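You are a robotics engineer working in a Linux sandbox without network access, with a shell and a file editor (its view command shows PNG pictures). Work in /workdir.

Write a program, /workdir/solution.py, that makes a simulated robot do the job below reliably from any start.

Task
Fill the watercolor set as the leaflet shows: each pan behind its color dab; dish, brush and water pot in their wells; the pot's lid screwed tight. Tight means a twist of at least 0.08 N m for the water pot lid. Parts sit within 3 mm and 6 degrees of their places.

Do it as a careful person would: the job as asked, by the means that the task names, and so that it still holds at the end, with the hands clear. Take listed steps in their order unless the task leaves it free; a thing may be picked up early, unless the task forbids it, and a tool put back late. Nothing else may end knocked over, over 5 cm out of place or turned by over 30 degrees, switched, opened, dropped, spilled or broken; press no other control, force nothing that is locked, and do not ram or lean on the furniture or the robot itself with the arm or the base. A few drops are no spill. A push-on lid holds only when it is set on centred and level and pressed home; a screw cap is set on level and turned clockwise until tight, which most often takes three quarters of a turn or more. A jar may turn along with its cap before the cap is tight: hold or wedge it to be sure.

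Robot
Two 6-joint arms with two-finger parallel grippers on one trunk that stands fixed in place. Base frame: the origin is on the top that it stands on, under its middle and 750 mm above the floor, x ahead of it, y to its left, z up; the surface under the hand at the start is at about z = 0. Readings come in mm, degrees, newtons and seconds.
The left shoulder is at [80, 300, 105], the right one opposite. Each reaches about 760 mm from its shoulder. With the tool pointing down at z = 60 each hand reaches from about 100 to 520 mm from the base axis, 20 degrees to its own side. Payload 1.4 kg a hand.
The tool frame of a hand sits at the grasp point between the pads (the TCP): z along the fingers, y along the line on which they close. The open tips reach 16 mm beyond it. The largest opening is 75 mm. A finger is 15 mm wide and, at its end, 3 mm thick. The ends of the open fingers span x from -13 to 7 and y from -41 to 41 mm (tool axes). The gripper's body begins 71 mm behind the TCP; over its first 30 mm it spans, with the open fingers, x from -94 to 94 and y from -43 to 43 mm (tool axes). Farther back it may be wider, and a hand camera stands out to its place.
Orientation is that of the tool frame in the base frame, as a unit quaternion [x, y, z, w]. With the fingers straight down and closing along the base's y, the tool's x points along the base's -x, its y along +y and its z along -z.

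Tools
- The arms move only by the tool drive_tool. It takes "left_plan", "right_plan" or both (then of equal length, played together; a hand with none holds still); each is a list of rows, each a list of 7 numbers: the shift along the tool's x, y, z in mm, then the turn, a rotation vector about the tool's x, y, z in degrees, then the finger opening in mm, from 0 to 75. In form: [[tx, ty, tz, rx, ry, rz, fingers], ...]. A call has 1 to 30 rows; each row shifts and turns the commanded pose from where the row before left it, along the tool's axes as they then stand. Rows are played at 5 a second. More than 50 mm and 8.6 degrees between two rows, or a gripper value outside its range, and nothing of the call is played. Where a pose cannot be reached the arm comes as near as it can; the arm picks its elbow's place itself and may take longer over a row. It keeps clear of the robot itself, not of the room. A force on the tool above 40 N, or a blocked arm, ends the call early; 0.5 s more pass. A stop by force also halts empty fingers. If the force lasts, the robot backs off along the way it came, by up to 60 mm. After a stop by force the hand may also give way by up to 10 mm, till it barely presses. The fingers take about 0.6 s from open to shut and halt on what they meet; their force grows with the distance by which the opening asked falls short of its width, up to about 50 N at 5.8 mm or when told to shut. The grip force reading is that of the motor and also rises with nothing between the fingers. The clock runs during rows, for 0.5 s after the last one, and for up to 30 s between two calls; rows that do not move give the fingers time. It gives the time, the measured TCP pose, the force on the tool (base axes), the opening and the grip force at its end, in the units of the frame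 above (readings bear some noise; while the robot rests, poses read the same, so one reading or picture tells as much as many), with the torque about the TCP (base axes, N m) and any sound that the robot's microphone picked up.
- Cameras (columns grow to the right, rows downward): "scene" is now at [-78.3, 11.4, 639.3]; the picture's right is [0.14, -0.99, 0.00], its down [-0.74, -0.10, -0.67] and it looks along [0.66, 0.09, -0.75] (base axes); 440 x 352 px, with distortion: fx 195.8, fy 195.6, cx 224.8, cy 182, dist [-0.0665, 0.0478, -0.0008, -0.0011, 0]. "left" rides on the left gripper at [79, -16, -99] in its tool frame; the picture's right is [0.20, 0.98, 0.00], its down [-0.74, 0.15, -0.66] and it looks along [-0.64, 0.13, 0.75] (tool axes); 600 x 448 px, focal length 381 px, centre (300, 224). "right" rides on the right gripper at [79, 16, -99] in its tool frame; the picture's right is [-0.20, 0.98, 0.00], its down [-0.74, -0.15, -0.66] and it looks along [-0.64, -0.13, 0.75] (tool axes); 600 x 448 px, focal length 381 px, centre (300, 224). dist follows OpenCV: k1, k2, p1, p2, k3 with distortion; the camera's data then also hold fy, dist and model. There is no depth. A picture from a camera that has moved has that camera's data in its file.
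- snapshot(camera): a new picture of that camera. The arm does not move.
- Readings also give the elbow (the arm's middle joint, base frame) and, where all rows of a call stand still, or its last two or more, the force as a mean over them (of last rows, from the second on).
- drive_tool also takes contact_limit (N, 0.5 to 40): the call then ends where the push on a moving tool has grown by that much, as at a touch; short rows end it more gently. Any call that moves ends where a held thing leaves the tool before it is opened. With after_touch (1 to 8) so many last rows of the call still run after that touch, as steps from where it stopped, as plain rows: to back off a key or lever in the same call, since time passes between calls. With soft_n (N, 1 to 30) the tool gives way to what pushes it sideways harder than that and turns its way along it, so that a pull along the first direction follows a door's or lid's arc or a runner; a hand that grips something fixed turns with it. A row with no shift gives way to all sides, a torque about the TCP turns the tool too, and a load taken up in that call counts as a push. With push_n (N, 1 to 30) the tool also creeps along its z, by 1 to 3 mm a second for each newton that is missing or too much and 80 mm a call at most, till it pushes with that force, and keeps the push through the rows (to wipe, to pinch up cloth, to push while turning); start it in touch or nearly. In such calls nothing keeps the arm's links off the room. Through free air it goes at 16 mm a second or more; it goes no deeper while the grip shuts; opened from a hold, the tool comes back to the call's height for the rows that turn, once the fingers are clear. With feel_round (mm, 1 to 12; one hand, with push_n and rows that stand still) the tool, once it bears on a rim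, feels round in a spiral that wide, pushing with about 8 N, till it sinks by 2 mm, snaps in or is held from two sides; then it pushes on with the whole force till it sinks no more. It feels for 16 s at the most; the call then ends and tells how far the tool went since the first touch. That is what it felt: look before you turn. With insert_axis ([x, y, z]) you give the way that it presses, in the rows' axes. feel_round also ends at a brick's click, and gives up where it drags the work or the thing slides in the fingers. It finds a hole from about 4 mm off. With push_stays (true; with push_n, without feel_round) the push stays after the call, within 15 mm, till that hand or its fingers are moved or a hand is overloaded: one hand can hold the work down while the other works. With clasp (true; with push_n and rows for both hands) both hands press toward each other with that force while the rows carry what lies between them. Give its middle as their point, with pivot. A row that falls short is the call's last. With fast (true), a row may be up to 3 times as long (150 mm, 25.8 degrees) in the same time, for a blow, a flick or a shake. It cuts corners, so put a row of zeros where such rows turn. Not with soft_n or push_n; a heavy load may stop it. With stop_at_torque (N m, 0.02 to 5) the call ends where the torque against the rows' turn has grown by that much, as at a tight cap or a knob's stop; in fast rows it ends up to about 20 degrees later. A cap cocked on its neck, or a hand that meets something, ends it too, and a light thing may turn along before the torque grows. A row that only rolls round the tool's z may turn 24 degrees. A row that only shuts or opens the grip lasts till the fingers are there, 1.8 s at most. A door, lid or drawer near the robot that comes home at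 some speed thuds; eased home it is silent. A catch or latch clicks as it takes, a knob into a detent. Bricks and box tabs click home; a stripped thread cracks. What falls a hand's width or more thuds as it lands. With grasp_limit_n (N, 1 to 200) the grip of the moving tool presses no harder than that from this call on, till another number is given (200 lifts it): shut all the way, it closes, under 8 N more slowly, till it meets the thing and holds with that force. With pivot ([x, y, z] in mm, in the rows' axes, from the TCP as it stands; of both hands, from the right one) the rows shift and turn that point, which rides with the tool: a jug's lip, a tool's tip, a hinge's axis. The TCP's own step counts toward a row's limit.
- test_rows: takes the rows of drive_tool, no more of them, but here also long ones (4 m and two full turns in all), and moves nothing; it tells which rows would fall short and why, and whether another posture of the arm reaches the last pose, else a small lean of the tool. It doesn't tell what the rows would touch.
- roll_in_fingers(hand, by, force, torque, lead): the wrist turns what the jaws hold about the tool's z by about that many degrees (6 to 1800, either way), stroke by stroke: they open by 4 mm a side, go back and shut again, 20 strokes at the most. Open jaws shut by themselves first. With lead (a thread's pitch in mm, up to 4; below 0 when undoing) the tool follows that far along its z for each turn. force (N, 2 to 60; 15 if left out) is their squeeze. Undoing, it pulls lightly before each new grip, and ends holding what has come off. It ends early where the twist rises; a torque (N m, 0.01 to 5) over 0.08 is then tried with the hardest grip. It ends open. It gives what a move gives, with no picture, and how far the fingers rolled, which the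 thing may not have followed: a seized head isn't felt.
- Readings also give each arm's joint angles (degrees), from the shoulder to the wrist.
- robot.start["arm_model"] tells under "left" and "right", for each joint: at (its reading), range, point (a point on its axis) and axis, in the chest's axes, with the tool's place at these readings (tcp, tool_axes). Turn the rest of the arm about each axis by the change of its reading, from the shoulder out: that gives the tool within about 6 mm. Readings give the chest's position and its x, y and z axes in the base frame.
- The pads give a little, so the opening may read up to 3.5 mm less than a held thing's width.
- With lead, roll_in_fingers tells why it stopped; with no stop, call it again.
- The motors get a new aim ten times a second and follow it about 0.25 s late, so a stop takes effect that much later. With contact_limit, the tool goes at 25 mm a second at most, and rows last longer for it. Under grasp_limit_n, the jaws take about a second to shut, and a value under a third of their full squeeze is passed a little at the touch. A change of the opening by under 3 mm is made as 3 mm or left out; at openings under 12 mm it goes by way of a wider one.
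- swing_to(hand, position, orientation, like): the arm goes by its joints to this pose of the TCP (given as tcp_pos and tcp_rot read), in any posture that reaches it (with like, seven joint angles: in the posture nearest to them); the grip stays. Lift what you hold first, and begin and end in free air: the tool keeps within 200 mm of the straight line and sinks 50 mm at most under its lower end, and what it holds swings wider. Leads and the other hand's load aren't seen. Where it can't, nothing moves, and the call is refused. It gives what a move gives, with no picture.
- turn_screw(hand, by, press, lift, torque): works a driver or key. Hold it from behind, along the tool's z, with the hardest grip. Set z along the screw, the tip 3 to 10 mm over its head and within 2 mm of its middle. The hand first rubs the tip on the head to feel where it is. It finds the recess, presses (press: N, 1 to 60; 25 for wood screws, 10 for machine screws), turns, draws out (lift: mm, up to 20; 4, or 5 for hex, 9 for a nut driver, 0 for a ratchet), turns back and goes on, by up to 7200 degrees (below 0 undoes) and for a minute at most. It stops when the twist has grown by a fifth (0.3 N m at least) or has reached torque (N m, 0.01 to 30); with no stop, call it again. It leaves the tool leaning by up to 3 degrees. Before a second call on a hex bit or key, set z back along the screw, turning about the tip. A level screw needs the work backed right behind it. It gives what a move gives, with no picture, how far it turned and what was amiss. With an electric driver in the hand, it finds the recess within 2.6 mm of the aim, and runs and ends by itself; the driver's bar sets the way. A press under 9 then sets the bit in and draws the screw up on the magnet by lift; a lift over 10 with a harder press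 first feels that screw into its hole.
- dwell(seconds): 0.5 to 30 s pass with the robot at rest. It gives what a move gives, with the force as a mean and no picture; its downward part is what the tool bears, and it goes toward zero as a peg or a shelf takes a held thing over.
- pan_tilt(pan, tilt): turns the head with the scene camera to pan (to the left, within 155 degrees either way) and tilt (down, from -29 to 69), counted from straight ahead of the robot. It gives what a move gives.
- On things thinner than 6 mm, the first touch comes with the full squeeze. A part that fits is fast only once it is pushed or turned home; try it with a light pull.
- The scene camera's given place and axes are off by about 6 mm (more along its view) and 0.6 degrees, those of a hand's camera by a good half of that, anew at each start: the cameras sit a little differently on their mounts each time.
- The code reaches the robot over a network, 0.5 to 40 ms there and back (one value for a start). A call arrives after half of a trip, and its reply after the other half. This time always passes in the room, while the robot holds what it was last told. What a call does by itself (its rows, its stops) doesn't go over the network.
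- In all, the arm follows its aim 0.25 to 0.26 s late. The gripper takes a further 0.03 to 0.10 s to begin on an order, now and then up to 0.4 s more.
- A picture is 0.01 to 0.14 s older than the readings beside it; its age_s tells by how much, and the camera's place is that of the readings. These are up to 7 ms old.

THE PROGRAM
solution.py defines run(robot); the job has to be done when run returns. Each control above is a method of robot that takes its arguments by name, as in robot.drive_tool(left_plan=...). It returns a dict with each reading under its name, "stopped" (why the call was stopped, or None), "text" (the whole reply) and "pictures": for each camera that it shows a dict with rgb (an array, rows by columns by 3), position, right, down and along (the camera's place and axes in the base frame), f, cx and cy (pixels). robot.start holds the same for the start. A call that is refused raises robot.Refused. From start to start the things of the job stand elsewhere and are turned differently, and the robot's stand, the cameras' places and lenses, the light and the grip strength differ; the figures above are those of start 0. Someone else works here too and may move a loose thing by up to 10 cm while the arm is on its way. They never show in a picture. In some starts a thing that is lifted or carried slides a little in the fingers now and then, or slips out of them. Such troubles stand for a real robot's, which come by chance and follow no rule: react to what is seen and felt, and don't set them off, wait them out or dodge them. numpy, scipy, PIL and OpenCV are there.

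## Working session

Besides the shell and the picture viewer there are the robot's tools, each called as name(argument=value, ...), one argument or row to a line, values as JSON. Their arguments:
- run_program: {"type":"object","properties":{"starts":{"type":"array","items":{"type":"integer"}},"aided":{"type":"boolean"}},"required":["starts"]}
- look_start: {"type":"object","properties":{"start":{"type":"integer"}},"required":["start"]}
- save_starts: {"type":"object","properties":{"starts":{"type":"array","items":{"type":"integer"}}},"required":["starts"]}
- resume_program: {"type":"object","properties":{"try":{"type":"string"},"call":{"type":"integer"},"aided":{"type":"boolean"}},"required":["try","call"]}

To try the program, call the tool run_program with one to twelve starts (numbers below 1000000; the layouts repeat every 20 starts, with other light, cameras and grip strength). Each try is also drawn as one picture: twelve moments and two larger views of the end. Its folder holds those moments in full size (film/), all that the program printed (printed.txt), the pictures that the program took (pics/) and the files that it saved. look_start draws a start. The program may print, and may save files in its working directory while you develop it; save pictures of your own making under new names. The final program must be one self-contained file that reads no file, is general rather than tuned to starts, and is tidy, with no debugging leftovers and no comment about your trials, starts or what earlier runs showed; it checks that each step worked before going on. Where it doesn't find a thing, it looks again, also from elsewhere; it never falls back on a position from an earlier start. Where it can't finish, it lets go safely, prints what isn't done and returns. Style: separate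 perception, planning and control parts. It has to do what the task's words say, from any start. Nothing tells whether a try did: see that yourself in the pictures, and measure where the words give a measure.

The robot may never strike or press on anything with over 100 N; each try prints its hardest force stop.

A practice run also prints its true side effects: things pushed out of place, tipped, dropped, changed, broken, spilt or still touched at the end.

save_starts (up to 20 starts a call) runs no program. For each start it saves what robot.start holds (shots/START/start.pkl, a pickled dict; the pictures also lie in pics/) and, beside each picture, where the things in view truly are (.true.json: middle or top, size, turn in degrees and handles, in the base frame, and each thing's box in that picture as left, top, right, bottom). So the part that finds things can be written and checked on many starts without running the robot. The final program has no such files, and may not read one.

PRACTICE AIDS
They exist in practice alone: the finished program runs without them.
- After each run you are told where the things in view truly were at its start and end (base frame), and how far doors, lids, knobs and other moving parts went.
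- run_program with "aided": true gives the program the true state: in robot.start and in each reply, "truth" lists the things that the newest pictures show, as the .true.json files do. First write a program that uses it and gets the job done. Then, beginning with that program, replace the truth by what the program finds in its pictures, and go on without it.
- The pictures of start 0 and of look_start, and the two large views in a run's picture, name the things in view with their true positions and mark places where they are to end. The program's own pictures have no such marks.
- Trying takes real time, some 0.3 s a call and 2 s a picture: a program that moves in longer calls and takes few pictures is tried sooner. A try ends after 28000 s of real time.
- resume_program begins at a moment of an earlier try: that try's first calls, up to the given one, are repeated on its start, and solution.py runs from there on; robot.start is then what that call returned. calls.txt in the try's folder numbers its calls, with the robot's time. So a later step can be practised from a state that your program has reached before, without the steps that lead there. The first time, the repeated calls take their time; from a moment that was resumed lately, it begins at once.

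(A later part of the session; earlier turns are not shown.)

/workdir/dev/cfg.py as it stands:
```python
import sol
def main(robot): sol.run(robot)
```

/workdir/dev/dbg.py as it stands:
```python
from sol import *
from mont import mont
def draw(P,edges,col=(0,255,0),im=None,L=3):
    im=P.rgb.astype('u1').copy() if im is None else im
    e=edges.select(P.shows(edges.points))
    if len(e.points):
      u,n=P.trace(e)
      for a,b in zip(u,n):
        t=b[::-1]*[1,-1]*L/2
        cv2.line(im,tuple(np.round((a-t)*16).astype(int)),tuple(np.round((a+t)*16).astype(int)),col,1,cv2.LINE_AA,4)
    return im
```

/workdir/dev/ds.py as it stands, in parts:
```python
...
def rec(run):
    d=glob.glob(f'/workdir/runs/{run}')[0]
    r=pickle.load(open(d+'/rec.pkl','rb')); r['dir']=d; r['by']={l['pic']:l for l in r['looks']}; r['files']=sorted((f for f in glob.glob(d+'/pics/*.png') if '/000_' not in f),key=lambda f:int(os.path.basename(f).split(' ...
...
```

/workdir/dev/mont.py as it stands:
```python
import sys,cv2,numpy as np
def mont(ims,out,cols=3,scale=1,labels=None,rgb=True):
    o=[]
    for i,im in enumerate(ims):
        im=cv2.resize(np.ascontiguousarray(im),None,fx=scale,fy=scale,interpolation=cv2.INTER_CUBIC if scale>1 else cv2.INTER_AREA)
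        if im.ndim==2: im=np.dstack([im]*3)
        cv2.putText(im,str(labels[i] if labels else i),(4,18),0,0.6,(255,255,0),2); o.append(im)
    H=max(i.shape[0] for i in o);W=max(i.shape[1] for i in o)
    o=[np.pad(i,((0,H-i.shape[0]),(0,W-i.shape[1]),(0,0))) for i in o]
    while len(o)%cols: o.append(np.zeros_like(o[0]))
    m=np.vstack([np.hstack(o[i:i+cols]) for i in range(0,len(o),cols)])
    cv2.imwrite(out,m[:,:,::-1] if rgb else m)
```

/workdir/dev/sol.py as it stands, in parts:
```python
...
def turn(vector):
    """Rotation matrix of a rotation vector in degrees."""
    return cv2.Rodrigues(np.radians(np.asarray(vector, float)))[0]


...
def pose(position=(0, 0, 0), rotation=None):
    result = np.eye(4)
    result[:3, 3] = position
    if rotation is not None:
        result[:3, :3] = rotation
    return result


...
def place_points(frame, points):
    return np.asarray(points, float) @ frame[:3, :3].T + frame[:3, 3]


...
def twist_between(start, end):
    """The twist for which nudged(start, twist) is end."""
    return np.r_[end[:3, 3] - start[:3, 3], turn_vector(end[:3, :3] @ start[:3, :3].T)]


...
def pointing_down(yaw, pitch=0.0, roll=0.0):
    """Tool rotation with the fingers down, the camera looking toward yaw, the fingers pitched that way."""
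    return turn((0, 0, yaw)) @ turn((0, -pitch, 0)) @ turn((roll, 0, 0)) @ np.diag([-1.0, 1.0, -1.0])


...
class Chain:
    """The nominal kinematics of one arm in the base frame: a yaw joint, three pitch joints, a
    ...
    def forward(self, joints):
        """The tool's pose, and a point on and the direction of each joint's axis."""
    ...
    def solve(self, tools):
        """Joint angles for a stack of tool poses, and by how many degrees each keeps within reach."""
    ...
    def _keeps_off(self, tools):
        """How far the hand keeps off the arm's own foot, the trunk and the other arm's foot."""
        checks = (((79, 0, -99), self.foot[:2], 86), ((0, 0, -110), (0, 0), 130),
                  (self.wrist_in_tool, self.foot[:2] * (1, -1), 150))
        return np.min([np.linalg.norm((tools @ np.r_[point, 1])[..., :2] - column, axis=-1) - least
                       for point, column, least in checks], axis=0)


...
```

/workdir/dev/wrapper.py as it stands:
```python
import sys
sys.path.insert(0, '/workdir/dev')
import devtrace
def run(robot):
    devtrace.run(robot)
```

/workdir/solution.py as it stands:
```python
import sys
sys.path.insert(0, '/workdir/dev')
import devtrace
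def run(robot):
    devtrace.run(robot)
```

```bash
cd /workdir; ls runs | tail -20; cat dev/devtrace.py; cat dev/verdict.py
```

```text
024_start139
024_start74
025_start110
025_start119
025_start60
026_start61
026_start62
026_start63
026_start65
027_start65
028_start65
029_start65
030_start141
030_start142
030_start143
030_start145
030_start146
030_start148
030_start149
030_start154
"""dev-only logging around sol.py"""
import sys, time, pickle, copy, traceback, functools
import numpy as np
import sol
from sol import *
np.set_printoptions(precision=1, suppress=True, linewidth=200)
NAMES={'large watercolor pan':PAN,'square water pot':POT,'small mixing dish':DISH,'short wash brush':BRUSH,'water pot lid':LID}
class G: f=None; n=0; truth=None; origin=None; looks=[]; t=0; pic=0; job=None; t0=time.time()
def log(*a):
    print(f'[{G.n:3d} {G.t:5.0f}s]',*a,file=G.f,flush=True)
def strip(r):
    r=dict(r)
    if 'pictures' in r: r['pictures']={k:{a:b for a,b in v.items() if a!='rgb'} for k,v in r['pictures'].items()}
    return r
class Rec:
    def __init__(s,robot):
        s.robot=robot; s.start=robot.start; s.Refused=robot.Refused; s.calls=[]
        s.note(robot.start)
    def note(s,r):
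        t=r.get('truth')
        if t:
            G.truth=t if isinstance(t,list) else t.get('things',t)
            if G.origin is None:
                for x in G.truth:
                    if x['name']=='short wash brush': G.origin=np.array([x['centre'][0]-124.3,x['centre'][1],0])
                for x in G.truth:
                    if x['name']=='wooden pan holder': G.origin=np.array([x['centre'][0],x['centre'][1],0])
        G.t=r.get('t',G.t)
    def __getattr__(s,name):
        def call(**k):
            r=getattr(s.robot,name)(**k); G.n+=1
            s.calls.append((name,k,strip(r))); s.note(r)
            if name=='snapshot': G.pic+=1
            if 'out of reach' in r.get('text',''): log('   SHORT',[l[-120:] for l in r['text'].split('\n') if 'out of reach' in l])
            if r.get('stopped'): log('   STOP',name,str(r['stopped'])[:150])
            if 'sound' in r.get('text','').lower() or 'heard' in r.get('text','').lower(): log('   SOUND',[l for l in r['text'].split('\n') if 'sound' in l.lower() or 'heard' in l.lower()])
            return r
        return call
def true_near(shape,mid):
    if not G.truth or G.origin is None: return None
    c=[(np.linalg.norm(np.array(x['centre'])-G.origin-mid),i) for i,x in enumerate(G.truth) if NAMES.get(x['name']) is shape]
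    if not c: return None
    d,i=min(c); x=G.truth[i]
    return (np.array(x['centre'])-G.origin,x['yaw'],x['tilt']) if d<25 else None
def desc(shape,fr):
    m=place_points(fr,shape.middle); yaw=np.degrees(np.arctan2(fr[1,0],fr[0,0])); tilt=angle_between(fr[:3,2],UP)
    s=f'{shape.name} {m} y{yaw:.0f} t{tilt:.0f}'
    t=true_near(shape,m)
    if t:
        dy=(yaw-t[1]+45)%90-45
        s+=f' ERR{m-t[0]} dy{0 if shape.round else dy:.1f} tt{t[2]}'
    return s
def wrap(cls,name,before=None,after=None):
    old=getattr(cls,name)
    @functools.wraps(old)
    def new(self,*a,**k):
        c=before(self,*a,**k) if before else None
        t=time.process_time()
        r=old(self,*a,**k)
        if after: after(self,r,c,time.process_time()-t,*a,**k)
        return r
    setattr(cls,name,new)
def install():
    old=sol.locate
    def locate(p,d,s):
        G.fit=old(p,d,s); return G.fit
    sol.locate=locate
    def b_look(job,arm):
        G.job=job
        return {p:(p.pose.copy(),p.range) for p in job.scene.parts}, arm.tool, (None if arm.held is None else arm.held.copy())
    def a_look(job,r,c,dt,arm):
        old,tool,held=c; f=G.fit
        log(f'look {arm.hand} pic{G.pic} at {arm.tool[:3,3]} sup {f.support:.2f} n {f.count} corr {twist_between(tool,arm.tool)} cpu {dt:.1f} parts {len(job.scene.parts)}')
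        for p in job.scene.parts:
            if p not in old: log('     new',desc(p.shape,p.pose),f'r{p.range:.0f}')
            elif p.range!=old[p][1] and (old[p][1]==np.inf or p.range<190 and ground_height(*p.middle[:2])<25 or p.shape.apart(p.pose,old[p][0])[0]>3): log('     upd',desc(p.shape,p.pose),f'r{p.range:.0f}')
        for p in old:
            if p not in job.scene.parts: log('     GONE',desc(p.shape,p.pose))
        if arm.load and hasattr(G,'hfit'): log('     held',desc(arm.load.shape,G.camera@inverse(arm.mount)@arm.held),'d',twist_between(held,arm.held),f'sup {G.hfit.support:.2f} n {G.hfit.count}')
        G.looks.append(dict(pic=G.pic,n=G.n,hand=arm.hand,camera=G.camera,mount=arm.mount,gap=arm.gap,board=arm.board_color,before=[(p.shape.name,*old[p]) for p in old],
            after=[(p.shape.name,p.pose,p.range,p.paint.total,p.paint.weight) for p in job.scene.parts],load=arm.load and arm.load.shape.name,held0=held,held=arm.held,truth=G.truth,origin=G.origin,
            dabs=[(s.dab.total,s.dab.weight) for s in job.scene.seats[:12]]))
    wrap(Job,'look',b_look,a_look)
    def a_pic(arm,r,c,dt,*a): G.camera=r[0].camera
    wrap(Arm,'picture',None,a_pic)
    old_fp=sol.fit_part
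    def a_ml(arm,r,c,dt,*a): G.hfit=r
    wrap(Arm,'measure_load',None,a_ml)
    def a_move(pl,m,c,dt,part,seat,*a,**k):
        if m is None: log('PLAN none',seat and seat.name); return
        t0,t1=m.start@m.grip,m.target@m.grip
        log(f'PLAN {seat and seat.name}: {m.arm.hand} w{m.width} {desc(part.shape,part.pose)} tilt {angle_between(t0[:3,2],-UP):.0f}->{angle_between(t1[:3,2],-UP):.0f} rest {None if m.rest is None else m.rest[:3,3]} cpu {dt:.1f}')
    wrap(Planner,'move',None,a_move)
    def a_settle(arm,r,c,dt,tool,*a,**k): log(f'   settle {G.n-c} calls err {twist_between(tool,arm.tool)} F {arm.force}')
    wrap(Arm,'settle',lambda *a,**k:G.n,a_settle)
    def a_follow(arm,r,c,dt,tools,*a,**k):
        if len(tools)>1: log(f'   follow {len(tools)} err {twist_between(tools[-1],arm.tool)} F {arm.force} gap {arm.gap}'+(f' T {arm.torque[2]:.2f} yaw {arm.yaw:.0f}' if 'stop_at_torque' in k else ''))
    wrap(Arm,'follow',None,a_follow)
    wrap(Arm,'grip',None,lambda arm,*a,**k: log(f'   grip gap {arm.gap}'))
    wrap(Arm,'calibrate_mount',lambda arm:arm.mount,lambda arm,r,c,dt: log('mount',twist_between(c,arm.mount)))
    wrap(Job,'let_go',lambda job,arm,e: log('   release',twist_between(e,arm.tool@arm.held)))
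    wrap(Job,'fill',lambda job,seat:(save_state(job),log('FILL',seat.name)))
    wrap(Job,'review',lambda job:(save_state(job),log('FILL review')))
    wrap(Job,'screw',lambda job,*a:log('SCREW'))
    wrap(Job,'recover',lambda job,*a: log('RECOVER',sys.exc_info()[1]))
def save_state(job):
    robots=[a.robot for a in job.arms]; L=job.lookouts
    for a in job.arms: a.robot=None
    job.lookouts={}
    class Pk(pickle.Pickler):
        def persistent_id(s,o): return o.name if isinstance(o,Shape) else None
    Pk(open(f'state_{G.n}.pkl','wb')).dump((job,G.origin))
    job.lookouts=L
    for a,r in zip(job.arms,robots): a.robot=r
def load_state(path,robot):
    SH={s.name:s for s in (PAN,DISH,BRUSH,POT,LID)}
    class Un(pickle.Unpickler):
        def persistent_load(s,n): return SH[n]
    job,G.origin=Un(open(path,'rb')).load()
    for a in job.arms: a.robot=robot
    for a in job.arms: job.lookouts[a]=Lookouts(a,job.planner)
    return job
def run(robot,main=None):
    G.f=open('log.txt','w'); install(); rec=Rec(robot)
    try:
        import cfg
        cfg.main(rec)
    except Exception:
        traceback.print_exc(file=G.f); traceback.print_exc(limit=-3)
    finally:
        log('END real',round(time.time()-G.t0),'cpu',round(time.process_time())); G.f.flush()
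        pickle.dump(dict(start=dict(robot.start),calls=rec.calls,looks=G.looks),open('rec.pkl','wb'))
# success by the last truth of an aided run: python3 verdict.py RUNPREFIX
import sys,re
from ds import *
for d in sorted(glob.glob(f'/workdir/runs/{sys.argv[1]}*')):
    L=open(d+'/log.txt').read()
    print(os.path.basename(d),L.strip().split('\n')[-1],'looks',L.count('] look'),'gone',L.count('GONE'),'plans',L.count('PLAN'),'recover',L.count('RECOVER'),'screws',L.count('SCREW'),'short',L.count('SHORT'),'sounds',L.count('SOUND'))
```

```bash
cd /workdir; grep -h -i "robot's body" runs/0[12]*/log.txt runs/03*/log.txt | cut -c1-330 | head -60
```

```text
[427   764s]    STOP drive_tool stopped in row 4 (left hand): the arm was blocked (arm near the robot's body); the commanded pose is now the measured one
[339   613s]    STOP drive_tool stopped in row 12 (right hand): the arm was blocked (arm near the robot's body); the commanded pose is now the measured one
[340   614s]    SHORT ["h, approached as far as the arm can: row 4 (row 4: the arm would meet the robot's body; short by 6.0 mm and 6.0 degrees)"]
[286   544s]    SHORT [" approached as far as the arm can: row 10 (row 10: the arm would meet the robot's body; short by 6.0 mm and 5.0 degrees)"]
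[350   663s]    SHORT [", approached as far as the arm can: row 1 (row 1: the arm would meet the robot's body; short by 20.0 mm and 1.0 degrees)"]
[355   680s]    SHORT [", approached as far as the arm can: row 1 (row 1: the arm would meet the robot's body; short by 11.0 mm and 0.0 degrees)"]
[170   300s]    SHORT [", approached as far as the arm can: row 2 (row 2: the arm would meet the robot's body; short by 23.0 mm and 0.0 degrees)"]
[321   672s]    SHORT [", approached as far as the arm can: row 1 (row 1: the arm would meet the robot's body; short by 21.0 mm and 1.0 degrees)"]
[326   694s]    SHORT [", approached as far as the arm can: row 1 (row 1: the arm would meet the robot's body; short by 14.0 mm and 0.0 degrees)"]
[332   716s]    SHORT [", approached as far as the arm can: row 1 (row 1: the arm would meet the robot's body; short by 19.0 mm and 1.0 degrees)"]
[341   748s]    SHORT ["h, approached as far as the arm can: row 1 (row 1: the arm would meet the robot's body; short by 3.0 mm and 0.0 degrees)"]
[342   749s]    SHORT ["h, approached as far as the arm can: row 1 (row 1: the arm would meet the robot's body; short by 4.0 mm and 0.0 degrees)"]
[343   750s]    SHORT ["h, approached as far as the arm can: row 1 (row 1: the arm would meet the robot's body; short by 4.0 mm and 0.0 degrees)"]
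[315   592s]    STOP drive_tool stopped in row 12 (right hand): the arm was blocked (arm near the robot's body); the commanded pose is now the measured one
```

```bash
cd /workdir/dev; cat ds.py; cat > t33.py <<'E'
import glob,pickle,os,sys
import numpy as np
from sol import *
np.set_printoptions(precision=0,suppress=True,linewidth=200)
for d in sorted(glob.glob('/workdir/runs/0[123]*')):
    if not os.path.exists(d+'/log.txt') or "robot's body" not in open(d+'/log.txt').read(): continue
    R=pickle.load(open(d+'/rec.pkl','rb'))
    for i,(n,k,r) in enumerate(R['calls']):
        if "robot's body" in r.get('text',''):
            hand='left' if 'left_plan' in k else 'right'
            ch=Chain(R['start']['arm_model'][hand],np.array(R['start']['chest position']))
            T=pose(r[hand+'_tcp_pos'],Rotation.from_quat(r[hand+'_tcp_rot']).as_matrix())
            j,room=ch.solve(T)
            _,pts,_=ch.forward(j)
            print(os.path.basename(d),i+1,hand,'BLOCK' if r['stopped'] else 'short','tcp',T[:3,3],'z',100*T[:3,2],'cam',place_points(T,(79,0,-99)),'j',np.array(r[hand+'_joint angles']),'room %.1f keep %.0f'%(room,ch._keeps_off(T)),'F',np.array(r[hand+'_wrist_force']))
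            print('      elbow',pts[2],'j4',pts[3],'j5',pts[4],'j6',pts[5])
E
python3 t33.py
```

```text
import pickle,glob,cv2,os,functools
from sol import *
from dbg import draw
from mont import mont
np.set_printoptions(precision=2,suppress=True,linewidth=200)
SH={s.name:s for s in (PAN,DISH,BRUSH,POT,LID)}
NAMES={'large watercolor pan':PAN,'square water pot':POT,'small mixing dish':DISH,'short wash brush':BRUSH,'water pot lid':LID}
@functools.cache
def rec(run):
    d=glob.glob(f'/workdir/runs/{run}')[0]
    r=pickle.load(open(d+'/rec.pkl','rb')); r['dir']=d; r['by']={l['pic']:l for l in r['looks']}; r['files']=sorted((f for f in glob.glob(d+'/pics/*.png') if '/000_' not in f),key=lambda f:int(os.path.basename(f).split('_')[0])); return r
def data(run,pic):
    r=rec(run); l=r['by'][pic]
    snaps=[i+1 for i,c in enumerate(r['calls']) if c[0]=='snapshot']; n=snaps[pic-1]
    d=dict(r['calls'][n-1][2]['pictures'][l['hand']]); d['rgb']=cv2.imread(r['files'][pic-1])[:,:,::-1].copy(); return d
def pic(run,k):
    l=rec(run)['by'][k]; P=Picture(data(run,k),l['camera']); tool=l['camera']@inverse(l['mount'])
    gap=l['gap'] if not l['load'] else np.ptp(place_points(l['held'],SH[l['load']].corners)[:,1])
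    P.blockers=[Solid(place_points(tool,c),1.2) for c in finger_pieces(gap)]
    return P,l
def overlay(P,parts,col=(0,255,0),im=None):
    for sh,fr in parts:
        im=draw(P,sh.edges_at(fr,P.eye),col,im)
    return P.rgb.astype('u1') if im is None else im
def crop(P,im,pt,r=60,z=3):
    u=P.project(pt).astype(int); im=np.pad(im,((r*3,r*3),(r*3,r*3),(0,0))); u=np.clip(u,-r,[600+r,448+r])+3*r
    return cv2.resize(im[u[1]-r:u[1]+r,u[0]-r:u[0]+r],None,fx=z,fy=z,interpolation=cv2.INTER_CUBIC)
def truths(l):
    out=[]
    for x in l['truth'] or []:
        sh=NAMES.get(x['name'])
        if sh is None: continue
        mid=np.array(x['centre'])-l['origin']
        if sh is BRUSH: mid=mid+[0.3,0,0]
        R=turn((0,0,x['yaw']+(90 if sh is PAN else 0)))
        out.append((sh,sh.at(mid,R),x['tilt'] if sh is not BRUSH else 0))
    return out
def share(P,sh,fr,others=()):
    pts=sh.edges_at(fr,P.eye).points
    pts=pts[pts[:,2]>ground_height(*place_points(fr,sh.middle)[:2])-1]
    s=P.shows(pts)&in_sight(pts,P.eye,[HOLDER_SOLID]+[Solid(place_points(f,o.corners),0) for o,f,_ in others if f is not fr])
    return s.mean() if len(pts) else 0
011_start2 294 left short tcp [  72. -152.   74.] z [ 24.  -6. -97.] cam [ -28. -152.  151.] j [ 88.  37.   0.  66.  73. 104.  92.] room 4.5 keep 13 F [-0. -1.  1.]
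      elbow [ 66. 120. 315.] j4 [  75. -132.  319.] j5 [  77. -177.  248.] j6 [  84. -140.  211.]
011_start2 295 left short tcp [  72. -152.   73.] z [ 24.  -6. -97.] cam [ -28. -152.  151.] j [ 88.  37.   0.  66.  73. 104.  92.] room 4.5 keep 13 F [-0. -2.  0.]
      elbow [ 66. 120. 315.] j4 [  75. -132.  319.] j5 [  77. -177.  248.] j6 [  84. -140.  211.]
011_start2 296 left short tcp [  72. -152.   73.] z [ 24.  -6. -97.] cam [ -28. -152.  151.] j [ 88.  37.   0.  66.  73. 104.  92.] room 4.5 keep 13 F [1. 0. 0.]
      elbow [ 66. 120. 315.] j4 [  75. -132.  319.] j5 [  77. -177.  248.] j6 [  84. -140.  211.]
011_start2 297 left short tcp [  72. -152.   73.] z [ 24.  -6. -97.] cam [ -28. -152.  151.] j [ 88.  37.   0.  66.  73. 104.  92.] room 4.5 keep 13 F [ 0. -1.  1.]
      elbow [ 66. 120. 315.] j4 [  75. -132.  319.] j5 [  77. -177.  248.] j6 [  84. -140.  211.]
011_start2 298 left short tcp [  72. -152.   73.] z [ 24.  -6. -97.] cam [ -28. -152.  151.] j [ 88.  37.   0.  66.  73. 104.  92.] room 4.5 keep 13 F [ 0. -0.  1.]
      elbow [ 66. 120. 315.] j4 [  75. -132.  319.] j5 [  77. -177.  248.] j6 [  84. -140.  211.]
011_start2 299 left short tcp [  72. -152.   73.] z [ 24.  -6. -97.] cam [ -28. -152.  151.] j [ 88.  37.   0.  66.  73. 104.  92.] room 4.5 keep 13 F [ 0. -0.  0.]
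      elbow [ 66. 120. 315.] j4 [  75. -132.  319.] j5 [  77. -177.  248.] j6 [  84. -140.  211.]
011_start2 310 left short tcp [  74. -155.   73.] z [ 24.  -6. -97.] cam [ -26. -157.  150.] j [ 88.  38.   0.  65.  73. 104.  93.] room 3.7 keep 11 F [-0. -1.  2.]
      elbow [ 67. 118. 313.] j4 [  77. -134.  318.] j5 [  78. -179.  247.] j6 [  85. -142.  210.]
011_start2 311 left short tcp [  74. -155.   73.] z [ 24.  -6. -97.] cam [ -26. -157.  150.] j [ 88.  38.   0.  65.  73. 104.  93.] room 3.7 keep 11 F [-0. -1. -0.]
      elbow [ 67. 118. 313.] j4 [  77. -134.  318.] j5 [  78. -179.  247.] j6 [  85. -142.  210.]
011_start2 312 left short tcp [  74. -155.   73.] z [ 24.  -6. -97.] cam [ -26. -157.  150.] j [ 88.  38.   0.  65.  73. 104.  93.] room 3.7 keep 11 F [ 0. -2.  2.]
      elbow [ 67. 118. 313.] j4 [  77. -134.  318.] j5 [  78. -179.  247.] j6 [  85. -142.  210.]
011_start2 323 left short tcp [  75. -155.   72.] z [ 24.  -8. -97.] cam [ -25. -155.  149.] j [ 88.  37.   0.  67.  71. 104.  92.] room 4.8 keep 14 F [-0.  2. -1.]
      elbow [ 67. 122. 317.] j4 [  77. -130.  316.] j5 [  79. -176.  246.] j6 [  86. -139.  209.]
011_start2 324 left short tcp [  75. -155.   72.] z [ 24.  -8. -97.] cam [ -25. -155.  149.] j [ 88.  37.   0.  67.  71. 104.  92.] room 4.7 keep 14 F [-0.  0. -0.]
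      elbow [ 67. 122. 317.] j4 [  77. -130.  317.] j5 [  79. -176.  247.] j6 [  86. -140.  209.]
011_start2 325 left short tcp [  76. -155.   72.] z [ 24.  -8. -97.] cam [ -25. -155.  149.] j [ 88.  37.   0.  67.  71. 104.  92.] room 4.7 keep 14 F [-0. -0. -0.]
      elbow [ 67. 122. 317.] j4 [  77. -130.  317.] j5 [  79. -176.  247.] j6 [  86. -140.  209.]
011_start2 334 left short tcp [  74. -154.   73.] z [ 24.  -8. -97.] cam [ -27. -153.  150.] j [ 88.  37.   0.  67.  71. 104.  92.] room 4.9 keep 15 F [-1.  2. -0.]
      elbow [ 66. 123. 317.] j4 [  75. -129.  318.] j5 [  77. -175.  248.] j6 [  84. -139.  210.]
011_start2 335 left short tcp [  74. -154.   73.] z [ 25.  -8. -97.] cam [ -27. -153.  150.] j [ 88.  36.   0.  67.  71. 104.  92.] room 4.9 keep 15 F [-1.  1.  1.]
      elbow [ 66. 123. 317.] j4 [  75. -129.  318.] j5 [  77. -175.  248.] j6 [  84. -139.  210.]
011_start2 336 left short tcp [  74. -154.   73.] z [ 25.  -8. -97.] cam [ -27. -153.  150.] j [ 88.  36.   0.  67.  71. 104.  92.] room 4.9 keep 15 F [0. 0. 0.]
      elbow [ 66. 123. 317.] j4 [  75. -129.  318.] j5 [  77. -175.  248.] j6 [  84. -139.  210.]
011_start2 337 left short tcp [  74. -154.   73.] z [ 25.  -8. -97.] cam [ -27. -153.  150.] j [ 88.  36.   0.  67.  71. 104.  92.] room 4.9 keep 15 F [1. 1. 0.]
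      elbow [ 66. 123. 317.] j4 [  75. -129.  318.] j5 [  77. -175.  248.] j6 [  84. -139.  210.]
011_start2 338 left short tcp [  74. -154.   73.] z [ 25.  -8. -97.] cam [ -27. -153.  150.] j [ 88.  36.   0.  67.  71. 104.  92.] room 4.9 keep 15 F [-1.  2. -2.]
      elbow [ 66. 123. 317.] j4 [  75. -129.  318.] j5 [  77. -175.  248.] j6 [  84. -139.  210.]
011_start2 348 left short tcp [  74. -154.   75.] z [ 24.  -8. -97.] cam [ -27. -152.  152.] j [ 88.  37.   0.  66.  72. 104.  92.] room 4.8 keep 14 F [-1.  0.  0.]
      elbow [ 66. 123. 317.] j4 [  76. -129.  319.] j5 [  77. -176.  249.] j6 [  85. -139.  212.]
011_start2 349 left short tcp [  74. -154.   75.] z [ 24.  -8. -97.] cam [ -27. -153.  152.] j [ 88.  37.   0.  66.  72. 104.  92.] room 4.7 keep 14 F [ 0.  0. -0.]
      elbow [ 66. 122. 317.] j4 [  76. -130.  319.] j5 [  77. -176.  249.] j6 [  84. -139.  212.]
011_start2 350 left short tcp [  74. -154.   74.] z [ 24.  -8. -97.] cam [ -27. -153.  152.] j [ 88.  37.   0.  66.  72. 104.  92.] room 4.7 keep 14 F [-1.  0.  1.]
      elbow [ 66. 122. 317.] j4 [  76. -130.  319.] j5 [  77. -176.  249.] j6 [  85. -139.  212.]
011_start2 351 left short tcp [  74. -154.   74.] z [ 24.  -8. -97.] cam [ -27. -153.  152.] j [ 88.  37.   0.  66.  72. 104.  92.] room 4.7 keep 14 F [-0.  0.  1.]
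      elbow [ 66. 122. 317.] j4 [  76. -130.  319.] j5 [  77. -176.  249.] j6 [  85. -139.  212.]
011_start2 362 left short tcp [  75. -152.   72.] z [ 24.  -8. -97.] cam [ -25. -150.  150.] j [ 88.  36.   0.  68.  70. 104.  91.] room 5.4 keep 16 F [-1.  0.  1.]
      elbow [ 67. 124. 318.] j4 [  77. -128.  317.] j5 [  79. -174.  247.] j6 [  86. -138.  209.]
011_start2 363 left short tcp [  75. -152.   72.] z [ 24.  -8. -97.] cam [ -25. -150.  150.] j [ 88.  36.   0.  68.  70. 104.  91.] room 5.4 keep 16 F [-0. -1.  1.]
      elbow [ 67. 124. 318.] j4 [  77. -128.  317.] j5 [  79. -174.  247.] j6 [  86. -138.  209.]
011_start2 364 left short tcp [  75. -152.   72.] z [ 24.  -8. -97.] cam [ -25. -150.  150.] j [ 88.  36.   0.  68.  70. 104.  91.] room 5.4 keep 16 F [-0. -1. -0.]
      elbow [ 67. 125. 318.] j4 [  77. -128.  317.] j5 [  79. -174.  247.] j6 [  86. -138.  209.]
011_start2 374 left short tcp [  73. -153.   74.] z [ 24.  -8. -97.] cam [ -27. -152.  151.] j [ 88.  37.   0.  66.  72. 104.  91.] room 4.5 keep 14 F [-0. -1.  1.]
      elbow [ 66. 121. 316.] j4 [  75. -131.  319.] j5 [  77. -177.  248.] j6 [  84. -140.  211.]
011_start2 375 left short tcp [  73. -152.   72.] z [ 24.  -7. -97.] cam [ -27. -151.  149.] j [ 88.  37.   0.  67.  72. 104.  91.] room 4.7 keep 14 F [-0.  1.  0.]
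      elbow [ 66. 122. 316.] j4 [  75. -131.  317.] j5 [  77. -176.  246.] j6 [  84. -139.  209.]
011_start2 376 left short tcp [  73. -153.   73.] z [ 24.  -8. -97.] cam [ -27. -151.  150.] j [ 88.  37.   0.  66.  72. 104.  91.] room 4.6 keep 14 F [ 0.  0. -0.]
      elbow [ 66. 122. 316.] j4 [  75. -130.  318.] j5 [  77. -176.  247.] j6 [  84. -140.  210.]
011_start2 377 left short tcp [  73. -153.   73.] z [ 24.  -8. -97.] cam [ -27. -151.  150.] j [ 88.  37.   0.  66.  72. 104.  91.] room 4.6 keep 14 F [0. 0. 0.]
      elbow [ 66. 122. 316.] j4 [  75. -130.  318.] j5 [  77. -176.  247.] j6 [  84. -140.  210.]
011_start2 388 left short tcp [  75. -154.   74.] z [ 23.  -9. -97.] cam [ -25. -152.  152.] j [ 88.  36.   0.  67.  71. 103.  91.] room 5.0 keep 15 F [ 0. -0.  1.]
      elbow [ 67. 123. 318.] j4 [  78. -129.  319.] j5 [  80. -175.  249.] j6 [  87. -139.  211.]
011_start2 389 left short tcp [  75. -154.   74.] z [ 23.  -8. -97.] cam [ -25. -152.  152.] j [ 88.  36.   0.  67.  71. 103.  91.] room 4.9 keep 15 F [-0. -0.  1.]
      elbow [ 67. 123. 317.] j4 [  78. -129.  318.] j5 [  80. -176.  249.] j6 [  87. -139.  211.]
011_start2 390 left short tcp [  75. -154.   74.] z [ 23.  -8. -97.] cam [ -25. -152.  152.] j [ 88.  36.   0.  67.  71. 103.  91.] room 4.9 keep 15 F [-1.  1.  1.]
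      elbow [ 67. 123. 317.] j4 [  78. -129.  318.] j5 [  80. -176.  249.] j6 [  87. -139.  211.]
011_start2 397 left short tcp [ 64. -53. 105.] z [ 19. -12. -97.] cam [-30. -20. 184.] j [ 88.  14.   0.  92.  66. 101.  71.] room -23.9 keep -72 F [-1.  1.  0.]
      elbow [ 63. 217. 361.] j4 [ 73. -35. 350.] j5 [ 75. -84. 281.] j6 [ 80. -49. 242.]
011_start2 427 left BLOCK tcp [162. 322. 110.] z [ 14.   4. -99.] cam [ 95. 260. 198.] j [-24. -38.   0. 132.  77.  89.  24.] room -10.9 keep -33 F [-1.  0. -1.]
      elbow [-70. 243. 314.] j4 [158. 343. 353.] j5 [204. 363. 286.] j6 [173. 348. 245.]
011_start2 477 left short tcp [162. -29.  40.] z [ 41. -16. -90.] cam [60. 23. 95.] j [ 78.  11.   0. 112.  42. 112.  46.] room -4.2 keep -13 F [ 0. -0.  0.]
      elbow [ 75. 229. 364.] j4 [124.  -4. 281.] j5 [136. -60. 219.] j6 [142. -28. 177.]
011_start2 479 left short tcp [162. -28.  40.] z [ 41. -16. -90.] cam [60. 23. 94.] j [ 78.  11.   0. 112.  41. 112.  46.] room -4.2 keep -13 F [-0. -1.  1.]
      elbow [ 75. 231. 364.] j4 [124.  -2. 280.] j5 [136. -58. 219.] j6 [142. -27. 177.]
011_start2 481 left short tcp [162. -28.  40.] z [ 41. -16. -90.] cam [60. 24. 94.] j [ 78.  11.   0. 112.  41. 112.  46.] room -4.2 keep -13 F [-0. -1.  0.]
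      elbow [ 74. 231. 364.] j4 [124.  -1. 280.] j5 [136. -58. 219.] j6 [142. -26. 177.]
011_start2 483 left short tcp [162. -28.  40.] z [ 41. -16. -90.] cam [60. 24. 94.] j [ 78.  11.   0. 112.  41. 112.  46.] room -4.2 keep -13 F [ 0. -1.  1.]
      elbow [ 74. 231. 364.] j4 [124.  -1. 280.] j5 [136. -58. 219.] j6 [142. -26. 177.]
011_start2 485 left short tcp [162. -28.  40.] z [ 41. -16. -90.] cam [60. 24. 94.] j [ 78.  11.   0. 112.  41. 112.  46.] room -4.3 keep -13 F [-0. -1.  0.]
      elbow [ 74. 231. 364.] j4 [124.  -1. 280.] j5 [136. -58. 219.] j6 [142. -26. 177.]
011_start2 487 left short tcp [162. -28.  40.] z [ 41. -16. -90.] cam [60. 24. 94.] j [ 78.  11.   0. 112.  41. 112.  46.] room -4.3 keep -13 F [-0. -1. -0.]
      elbow [ 74. 231. 364.] j4 [124.  -1. 280.] j5 [136. -58. 219.] j6 [142. -26. 177.]
011_start2 489 left short tcp [162. -28.  40.] z [ 41. -16. -90.] cam [60. 24. 94.] j [ 78.  11.   0. 112.  41. 112.  46.] room -4.2 keep -13 F [ 0. -0.  1.]
      elbow [ 74. 231. 364.] j4 [124.  -1. 280.] j5 [136. -58. 219.] j6 [142. -26. 177.]
011_start2 491 left short tcp [162. -28.  40.] z [ 41. -16. -90.] cam [60. 24. 94.] j [ 78.  11.   0. 112.  41. 112.  46.] room -4.2 keep -13 F [-0.  1.  1.]
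      elbow [ 74. 231. 364.] j4 [124.  -1. 280.] j5 [136. -58. 219.] j6 [142. -26. 177.]
011_start2 493 left short tcp [162. -28.  40.] z [ 41. -16. -90.] cam [60. 24. 94.] j [ 78.  11.   0. 112.  41. 112.  46.] room -4.2 keep -13 F [ 1. -1.  1.]
      elbow [ 74. 231. 364.] j4 [124.  -1. 280.] j5 [136. -58. 219.] j6 [142. -26. 177.]
011_start2 495 left short tcp [163. -28.  40.] z [ 42. -16. -89.] cam [60. 23. 94.] j [ 78.  11.   0. 112.  41. 112.  46.] room -4.1 keep -12 F [ 0.  0. -1.]
      elbow [ 75. 231. 364.] j4 [124.  -2. 280.] j5 [136. -58. 219.] j6 [143. -27. 177.]
017_start46 339 right BLOCK tcp [ 168. -231.   84.] z [ 14.   3. -99.] cam [  79. -213.  172.] j [ 22. -33.   0. 137.  69.  92.  38.] room 1.0 keep 3 F [-1.  1. -0.]
      elbow [ -55. -348.  326.] j4 [ 178. -251.  327.] j5 [ 223. -233.  259.] j6 [ 192. -247.  219.]
017_start46 340 right short tcp [ 159. -233.   79.] z [  3.  11. -99.] cam [  85. -210.  179.] j [ 12. -32.   0. 138.  70.  84.  38.] room 2.4 keep 7 F [0. 0. 1.]
      elbow [ -58. -325.  329.] j4 [ 189. -273.  317.] j5 [ 231. -263.  246.] j6 [ 194. -268.  208.]
017_start51 286 right short tcp [ 155. -218.   82.] z [ 27.  -7. -96.] cam [ 151. -286.  189.] j [ 75. -30.   0. 139.  70. 106. -34.] room 2.0 keep 6 F [ 0.  0. -0.]
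      elbow [  31. -408.  334.] j4 [  96. -165.  309.] j5 [ 107. -127.  235.] j6 [ 106. -168.  201.]
024_start102 350 left short tcp [  71. -154.   78.] z [ 24.  -6. -97.] cam [ 120. -171.  194.] j [ 99.  38.   0.  68.  72. 104. -99.] room 7.8 keep 23 F [ 0.  1. -1.]
      elbow [ 31. 120. 314.] j4 [  -9. -128.  303.] j5 [ -15. -169.  230.] j6 [  -1. -132.  195.]
024_start102 355 left short tcp [  82. -151.   69.] z [  8. -12. -99.] cam [  -2. -155.  163.] j [83. 34.  0. 74. 66. 94. 94.] room 9.1 keep 27 F [ 0. -2.  0.]
      elbow [ 81. 135. 325.] j4 [ 112. -115.  309.] j5 [ 118. -163.  241.] j6 [ 116. -128.  201.]
025_start119 170 left short tcp [ 200. -140.   57.] z [ 67.  -5. -74.] cam [ 192. -132.  183.] j [ 91.  40.   0.  83.  54. 132. -90.] room 5.8 keep 17 F [ 0. -0. -1.]
      elbow [ 58. 110. 307.] j4 [  56. -128.  224.] j5 [  55. -172.  153.] j6 [  79. -135.  124.]
030_start142 321 left short tcp [  72. -155.   76.] z [ 24.  -6. -97.] cam [ 123. -164.  192.] j [ 99.  40.   0.  66.  73. 104. -93.] room 8.4 keep 25 F [0. 0. 0.]
      elbow [ 30. 115. 309.] j4 [ -10. -134.  301.] j5 [ -16. -175.  228.] j6 [  -2. -138.  192.]
030_start142 326 left short tcp [  71. -152.   70.] z [ 24.  -7. -97.] cam [ -26. -171.  150.] j [ 88.  34.   0.  71.  70. 104. 106.] room 7.2 keep 22 F [ 0. -2.  0.]
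      elbow [ 65. 131. 323.] j4 [  72. -121.  314.] j5 [  73. -167.  243.] j6 [  80. -130.  206.]
030_start142 332 left short tcp [  72. -155.   78.] z [ 23.  -7. -97.] cam [ 117. -184.  193.] j [  99.   36.    0.   71.   71.  104. -108.] room 8.3 keep 25 F [ 0. -1.  1.]
      elbow [ 34. 127. 319.] j4 [  -4. -122.  303.] j5 [ -11. -163.  230.] j6 [   4. -127.  195.]
030_start142 341 right short tcp [  95. -141.   36.] z [   6.    1. -100.] cam [  11. -127.  131.] j [ 65. -23.   0. 143.  58.  93.  76.] room 12.5 keep 38 F [-2. -0.  1.]
      elbow [  26. -375.  348.] j4 [ 127. -154.  279.] j5 [ 144. -116.  206.] j6 [ 130. -151.  169.]
030_start142 342 right short tcp [  95. -141.   36.] z [   6.    1. -100.] cam [  12. -127.  130.] j [ 65. -23.   0. 143.  58.  93.  76.] room 12.5 keep 38 F [-0.  0.  1.]
      elbow [  26. -375.  349.] j4 [ 127. -154.  278.] j5 [ 145. -116.  206.] j6 [ 130. -151.  169.]
030_start142 343 right short tcp [  94. -142.   36.] z [   6.    1. -100.] cam [  11. -128.  130.] j [ 65. -23.   0. 143.  58.  93.  76.] room 12.6 keep 38 F [-0. -0.  0.]
      elbow [  26. -375.  348.] j4 [ 126. -155.  278.] j5 [ 144. -116.  206.] j6 [ 130. -152.  169.]
030_start146 315 right BLOCK tcp [ 172. -238.   84.] z [  1.  12. -99.] cam [  99. -218.  186.] j [  9. -28.   0. 135.  70.  83.  33.] room 1.7 keep 5 F [-0.  1. -0.]
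      elbow [ -40. -315.  339.] j4 [ 208. -277.  321.] j5 [ 249. -271.  249.] j6 [ 211. -272.  212.]
```

```bash
cd /workdir; ls runs/030_start146 runs/030_start146/film | head -60; grep -n -B25 -A25 "robot's body" runs/030_start146/log.txt | cut -c1-220
```

```text
runs/030_start146:
calls.txt
film
film.png
log.txt
pics
printed.txt
rec.pkl
solution.py
state_113.pkl
state_131.pkl
state_148.pkl
state_163.pkl
state_181.pkl
state_200.pkl
state_238.pkl
state_254.pkl
state_273.pkl
state_292.pkl
state_313.pkl
state_338.pkl
state_357.pkl
state_37.pkl
state_377.pkl
state_442.pkl
state_96.pkl

runs/030_start146/film:
00_0s.png
01_29s.png
02_72s.png
03_107s.png
04_142s.png
05_203s.png
06_257s.png
07_357s.png
08_451s.png
09_563s.png
10_771s.png
11_856s.png
401-[292   548s] FILL pan 6 of the front row
402-[292   548s] PLAN pan 6 of the front row: left w32.0 pan [ 14.8 255.2  18.9] y168 t0 ERR[-0.5  0.2 -0.1] dy0.4 tt0 tilt 0->0 rest None cpu 0.0
403-[294   556s]    follow 16 err [ 0.6 -0.1  0.4  0.4 -0.2 -0.3] F [ 0.2 -0.1  1.2] gap 57.5
404-[294   556s]    settle 0 calls err [ 0.6 -0.1  0.4  0.4 -0.2 -0.3] F [ 0.2 -0.1  1.2]
405-[295   556s] look left pic84 at [ 15.3 254.2  74.3] sup 0.99 n 45 corr [-0.1 -0.3  0.  -0.   0.  -0. ] cpu 0.2 parts 16
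406-[295   556s]      upd pan [ 15.1 255.4  19. ] y169 t0 ERR[-0.2  0.4  0. ] dy0.5 tt0 r178
407-[296   557s]    settle 1 calls err [-1.2  0.8  1.   0.5 -0.3 -0.1] F [ 0.6 -0.5  0.5]
408-[299   560s]    settle 3 calls err [ 0.  -0.   0.1  0.   0.1 -0.1] F [-0.3 -0.1  0.4]
409-[300   563s]    grip gap 31.5
410-[303   571s]    follow 17 err [ 1.1 -0.8 -0.1 -0.5 -0.3  0.2] F [0.  1.3 0.2] gap 31.5
411-[303   571s]    settle 0 calls err [ 1.1 -0.8 -0.1 -0.5 -0.3  0.2] F [0.  1.3 0.2]
412-[304   571s] look left pic85 at [ -4.5 -32.5  70.1] sup 0.90 n 160 corr [0.4 0.7 0.2 0.  0.1 0.2] cpu 0.9 parts 15
413-[304   571s]      held pan [ -4.4 -33.1  53.4] y-180 t1 ERR[ 0.3 -0.1  0.4] dy0.1 tt0 d [-0.1 -0.1 -0.3  0.4 -1.   0.3] sup 0.82 n 65
414-[307   575s]    settle 3 calls err [ 0.4 -0.2 -0.7 -0.2  0.1 -0.2] F [ 0.1 -0.7 -0.2]
415-[308   579s]    follow 5 err [ 0.3  0.1  2.   0.4 -0.2  0.1] F [-1.8 -0.3  2.3] gap 31.5
416-[309   579s] look left pic86 at [ -6.2 -33.   48.2] sup 0.95 n 123 corr [-0.5 -0.3  0.1 -0.1  0.1 -0.1] cpu 1.6 parts 15
417-[309   579s]      held pan [ -6.1 -33.   31.5] y-180 t1 ERR[-0.4 -0.   0.5] dy0.1 tt2 d [ 0.1  0.   0.  -0.1  0.3 -0.1] sup 0.92 n 54
418-[309   579s]    release [-0.1  0.1  0.5  0.6 -0.2  0.1]
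419-[311   583s]    follow 2 err [ 1.8 -0.7 -1.6  0.   0.1  0. ] F [ 0.3  0.4 -0.3] gap 45.5
420-[313   584s] look left pic87 at [ -4.4 -34.5  84. ] sup 0.93 n 146 corr [ 0.3  0.1  0.   0.   0.  -0. ] cpu 1.0 parts 16
421-[313   584s]      upd pan [ -6. -33.  31.] y180 t0 ERR[-0.3  0.   0. ] dy0.0 tt0 r175
422-[313   584s] FILL dish
423-[313   584s] PLAN dish: right w52.0 dish [-130.  -344.    15.3] y4 t19 ERR[-0.3  0.   0.3] dy0.0 tt18 tilt 9->20 rest None cpu 0.0
424-[314   589s]    follow 19 err [ 0.9  1.1  0.1  0.2 -0.1 -0.1] F [0.  0.2 0.5] gap 30.4
425-[314   589s]    settle 0 calls err [ 0.9  1.1  0.1  0.2 -0.1 -0.1] F [0.  0.2 0.5]
426:[315   592s]    STOP drive_tool stopped in row 12 (right hand): the arm was blocked (arm near the robot's body); the commanded pose is now the measured one
427-[315   592s]    follow 11 err [17.7 -5.9 14.4 -1.3 -1.1  2.5] F [-0.3  0.8 -0.1] gap 74.9
428-[315   592s] RECOVER the right arm was stopped on its way
429-[315   592s] PLAN dish: right w52.0 dish [-130.  -344.    15.3] y4 t19 tilt 12->30 rest None cpu 0.1
430-[316   594s]    follow 4 err [-0.3 -0.5  1.1 -0.2 -0.1 -0.2] F [ 0.5 -1.   0.5] gap 74.9
431-[316   594s]    settle 0 calls err [-0.3 -0.5  1.1 -0.2 -0.1 -0.2] F [ 0.5 -1.   0.5]
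432-[317   594s] look right pic88 at [-121.4 -349.6   69.1] sup 1.00 n 21 corr [0. 0. 0. 0. 0. 0.] cpu 4.6 parts 15
433-[317   594s]      GONE dish [-130.  -344.    15.3] y4 t19
434-[317   594s] RECOVER the dish is not as it was seen before
435-[318   601s]    follow 6 err [-0.7 -0.6  0.9  0.1  0.3 -0.1] F [0.6 0.1 0.5] gap 47.8
436-[318   601s]    settle 0 calls err [-0.7 -0.6  0.9  0.1  0.3 -0.1] F [0.6 0.1 0.5]
437-[319   601s] look right pic89 at [-105.8 -280.9  100.9] sup 0.99 n 72 corr [-0.1 -0.4  0.  -0.  -0.1 -0. ] cpu 2.3 parts 15
438-[320   605s]    follow 5 err [-1.2  0.4  0.6 -0.2  0.  -0. ] F [-0.1 -1.6 -0.4] gap 29.9
439-[320   605s]    settle 0 calls err [-1.2  0.4  0.6 -0.2  0.  -0. ] F [-0.1 -1.6 -0.4]
440-[321   605s] look right pic90 at [-141.6 -239.5  100.8] sup 0.90 n 93 corr [-0.3  0.1  0.2  0.   0.   0.1] cpu 3.5 parts 16
441-[321   605s]      new dish [-164.2 -273.4    7.5] y0 t0 ERR[-0.5  0.6 -0.5] dy0.0 tt0 rinf
442-[322   610s]    follow 3 err [-0.7  0.4 -0.1 -0.1  0.1  0.1] F [0.1 0.6 1.2] gap 29.9
443-[322   610s]    settle 0 calls err [-0.7  0.4 -0.1 -0.1  0.1  0.1] F [0.1 0.6 1.2]
444-[323   610s] look right pic91 at [-140.9 -239.4  100.1] sup 0.90 n 93 corr [-0.3  0.1  0.2 -0.   0.   0. ] cpu 3.4 parts 16
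445-[323   610s]      upd dish [-164.2 -273.5    7.5] y0 t0 ERR[-0.5  0.5 -0.5] dy0.0 tt0 r212
446-[323   610s] PLAN dish: right w52.0 dish [-164.2 -273.5    7.5] y0 t0 ERR[-0.5  0.5 -0.5] dy0.0 tt0 tilt 0->0 rest None cpu 0.1
447-[324   615s]    follow 5 err [-0.4 -0.1  0.6  0.   0.2 -0.1] F [ 0.4 -0.4  0.2] gap 74.6
448-[324   615s]    settle 0 calls err [-0.4 -0.1  0.6  0.   0.2 -0.1] F [ 0.4 -0.4  0.2]
449-[325   615s] look right pic92 at [-165.5 -274.1   62.4] sup 0.99 n 36 corr [-0.3 -0.5  0.2 -0.  -0.  -0.1] cpu 5.7 parts 16
450-[325   615s]      upd dish [-164.1 -273.4    7.5] y0 t0 ERR[-0.4  0.6 -0.5] dy0.0 tt0 r178
451-[326   622s]    settle 1 calls err [-0.4 -0.6 -0.1 -0.1  0.2 -0.1] F [-0.5 -0.2 -0.2]
```

View /workdir/runs/030_start146/film/09_563s.png

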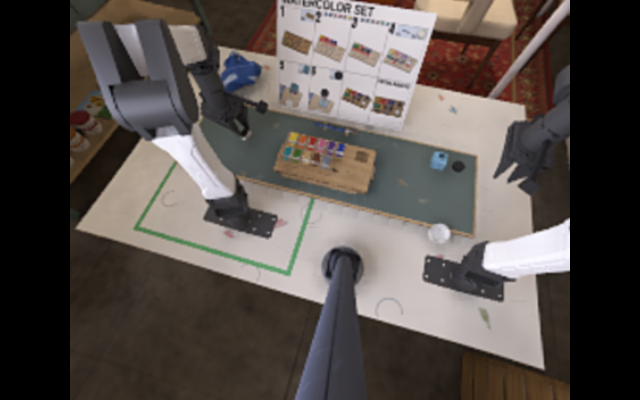

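```bash
cd /workdir; grep -l test_rows runs/*/calls.txt | head; grep -h -A3 "test_rows" runs/*/printed.txt | head -20; python3 - <<'E'
import pickle
s=pickle.load(open('/workdir/shots/0/start.pkl','rb'))
import pprint; pprint.pprint(s['arm_model']['right'],width=200,compact=True)
E
```

```text
runs/012_start2/calls.txt
{'at': [0.25, 24.89, 0.0, 72.86, 81.9, 89.76, 0.29],
 'axis': [[0.0, 0.0, 1.0], [-0.0044, 1.0, 0.0], [0.0, 0.0, 0.0], [-0.0044, 1.0, 0.0], [-0.0044, 1.0, 0.0], [-1.0, -0.0044, -0.006], [0.006, 0.0043, -1.0]],
 'point': [[60.0, -300.0, -40.9], [80.0, -299.9, 0.0], [80.0, -299.9, 0.0], [191.1, -299.4, 239.5], [442.0, -298.3, 265.9], [481.9, -298.1, 192.1], [442.6, -298.2, 156.6]],
 'range': [[-148.0, 173.0], [-88.0, 118.0], [0.0, 0.0], [2.0, 175.0], [-88.0, 88.0], [2.0, 178.0], [-118.0, 118.0]],
 'slides': [False, False, False, False, False, False, False],
 'tcp': [399.4, -297.6, 25.3],
 'tool_axes': [[-1.0, 0.0006, -0.006], [0.0006, 1.0, 0.0043], [0.006, 0.0043, -1.0]]}
```

```bash
cd /workdir/dev; cp cfg.py cfg_normal.py; cat > cfg_body.py <<'E'
import pickle, time
import numpy as np
from sol import *
def main(robot):
    rng=np.random.default_rng(1); out=[]
    hand='right'
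    ch=Chain(robot.start['arm_model'][hand],np.array(robot.start['chest position']))
    ch._keeps_off=lambda t: np.full(t.shape[:-2],999.0)
    T0=pose(robot.start[hand+'_tcp_pos'],Rotation.from_quat(robot.start[hand+'_tcp_rot']).as_matrix())
    j0=ch.solve(T0)[0]
    t0=time.time()
    while len(out)<900:
        kind=len(out)%3
        if kind==0:
            a=np.radians(rng.uniform(-70,110)); r=rng.uniform(70,200); p=np.array([60+r*np.cos(a),-300+r*np.sin(a),rng.uniform(22,135)])
        else: p=np.array([rng.uniform(40,240),rng.uniform(-150,260),rng.uniform(22,135)])
        R=turn(np.r_[rng.normal(0,20,2),0])@pointing_down(rng.uniform(-180,180))
        T=pose(p,R)
        if R[2,2]>-np.cos(np.radians(50)): continue
        j,room=ch.solve(T)
        if room<2: continue
        # by way of a pose high over and clear of the body
        way=[T0]+[ch.forward(j0+s*(j-j0))[0] for s in (0.33,0.66)]+[T]
        rows=[]
        for a,b in zip(way,way[1:]):
            tw=twist_between(a,b); rows.append([*map(float,np.r_[tw[:3]@a[:3,:3],tw[3:]@a[:3,:3]]),50.0])
        try: r=robot.test_rows(**{hand+'_plan':rows})
        except robot.Refused as e: print('refused',e); out.append((T,j,'refused')); continue
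        out.append((T,j,r['text']))
        if len(out)<5: print(r['text'][:400])
    print(time.time()-t0)
    pickle.dump(out,open('body.pkl','wb'))
E
cp cfg_body.py cfg.py; cd ..; cp dev/wrapper.py solution.py
```

```text
(no output)
```

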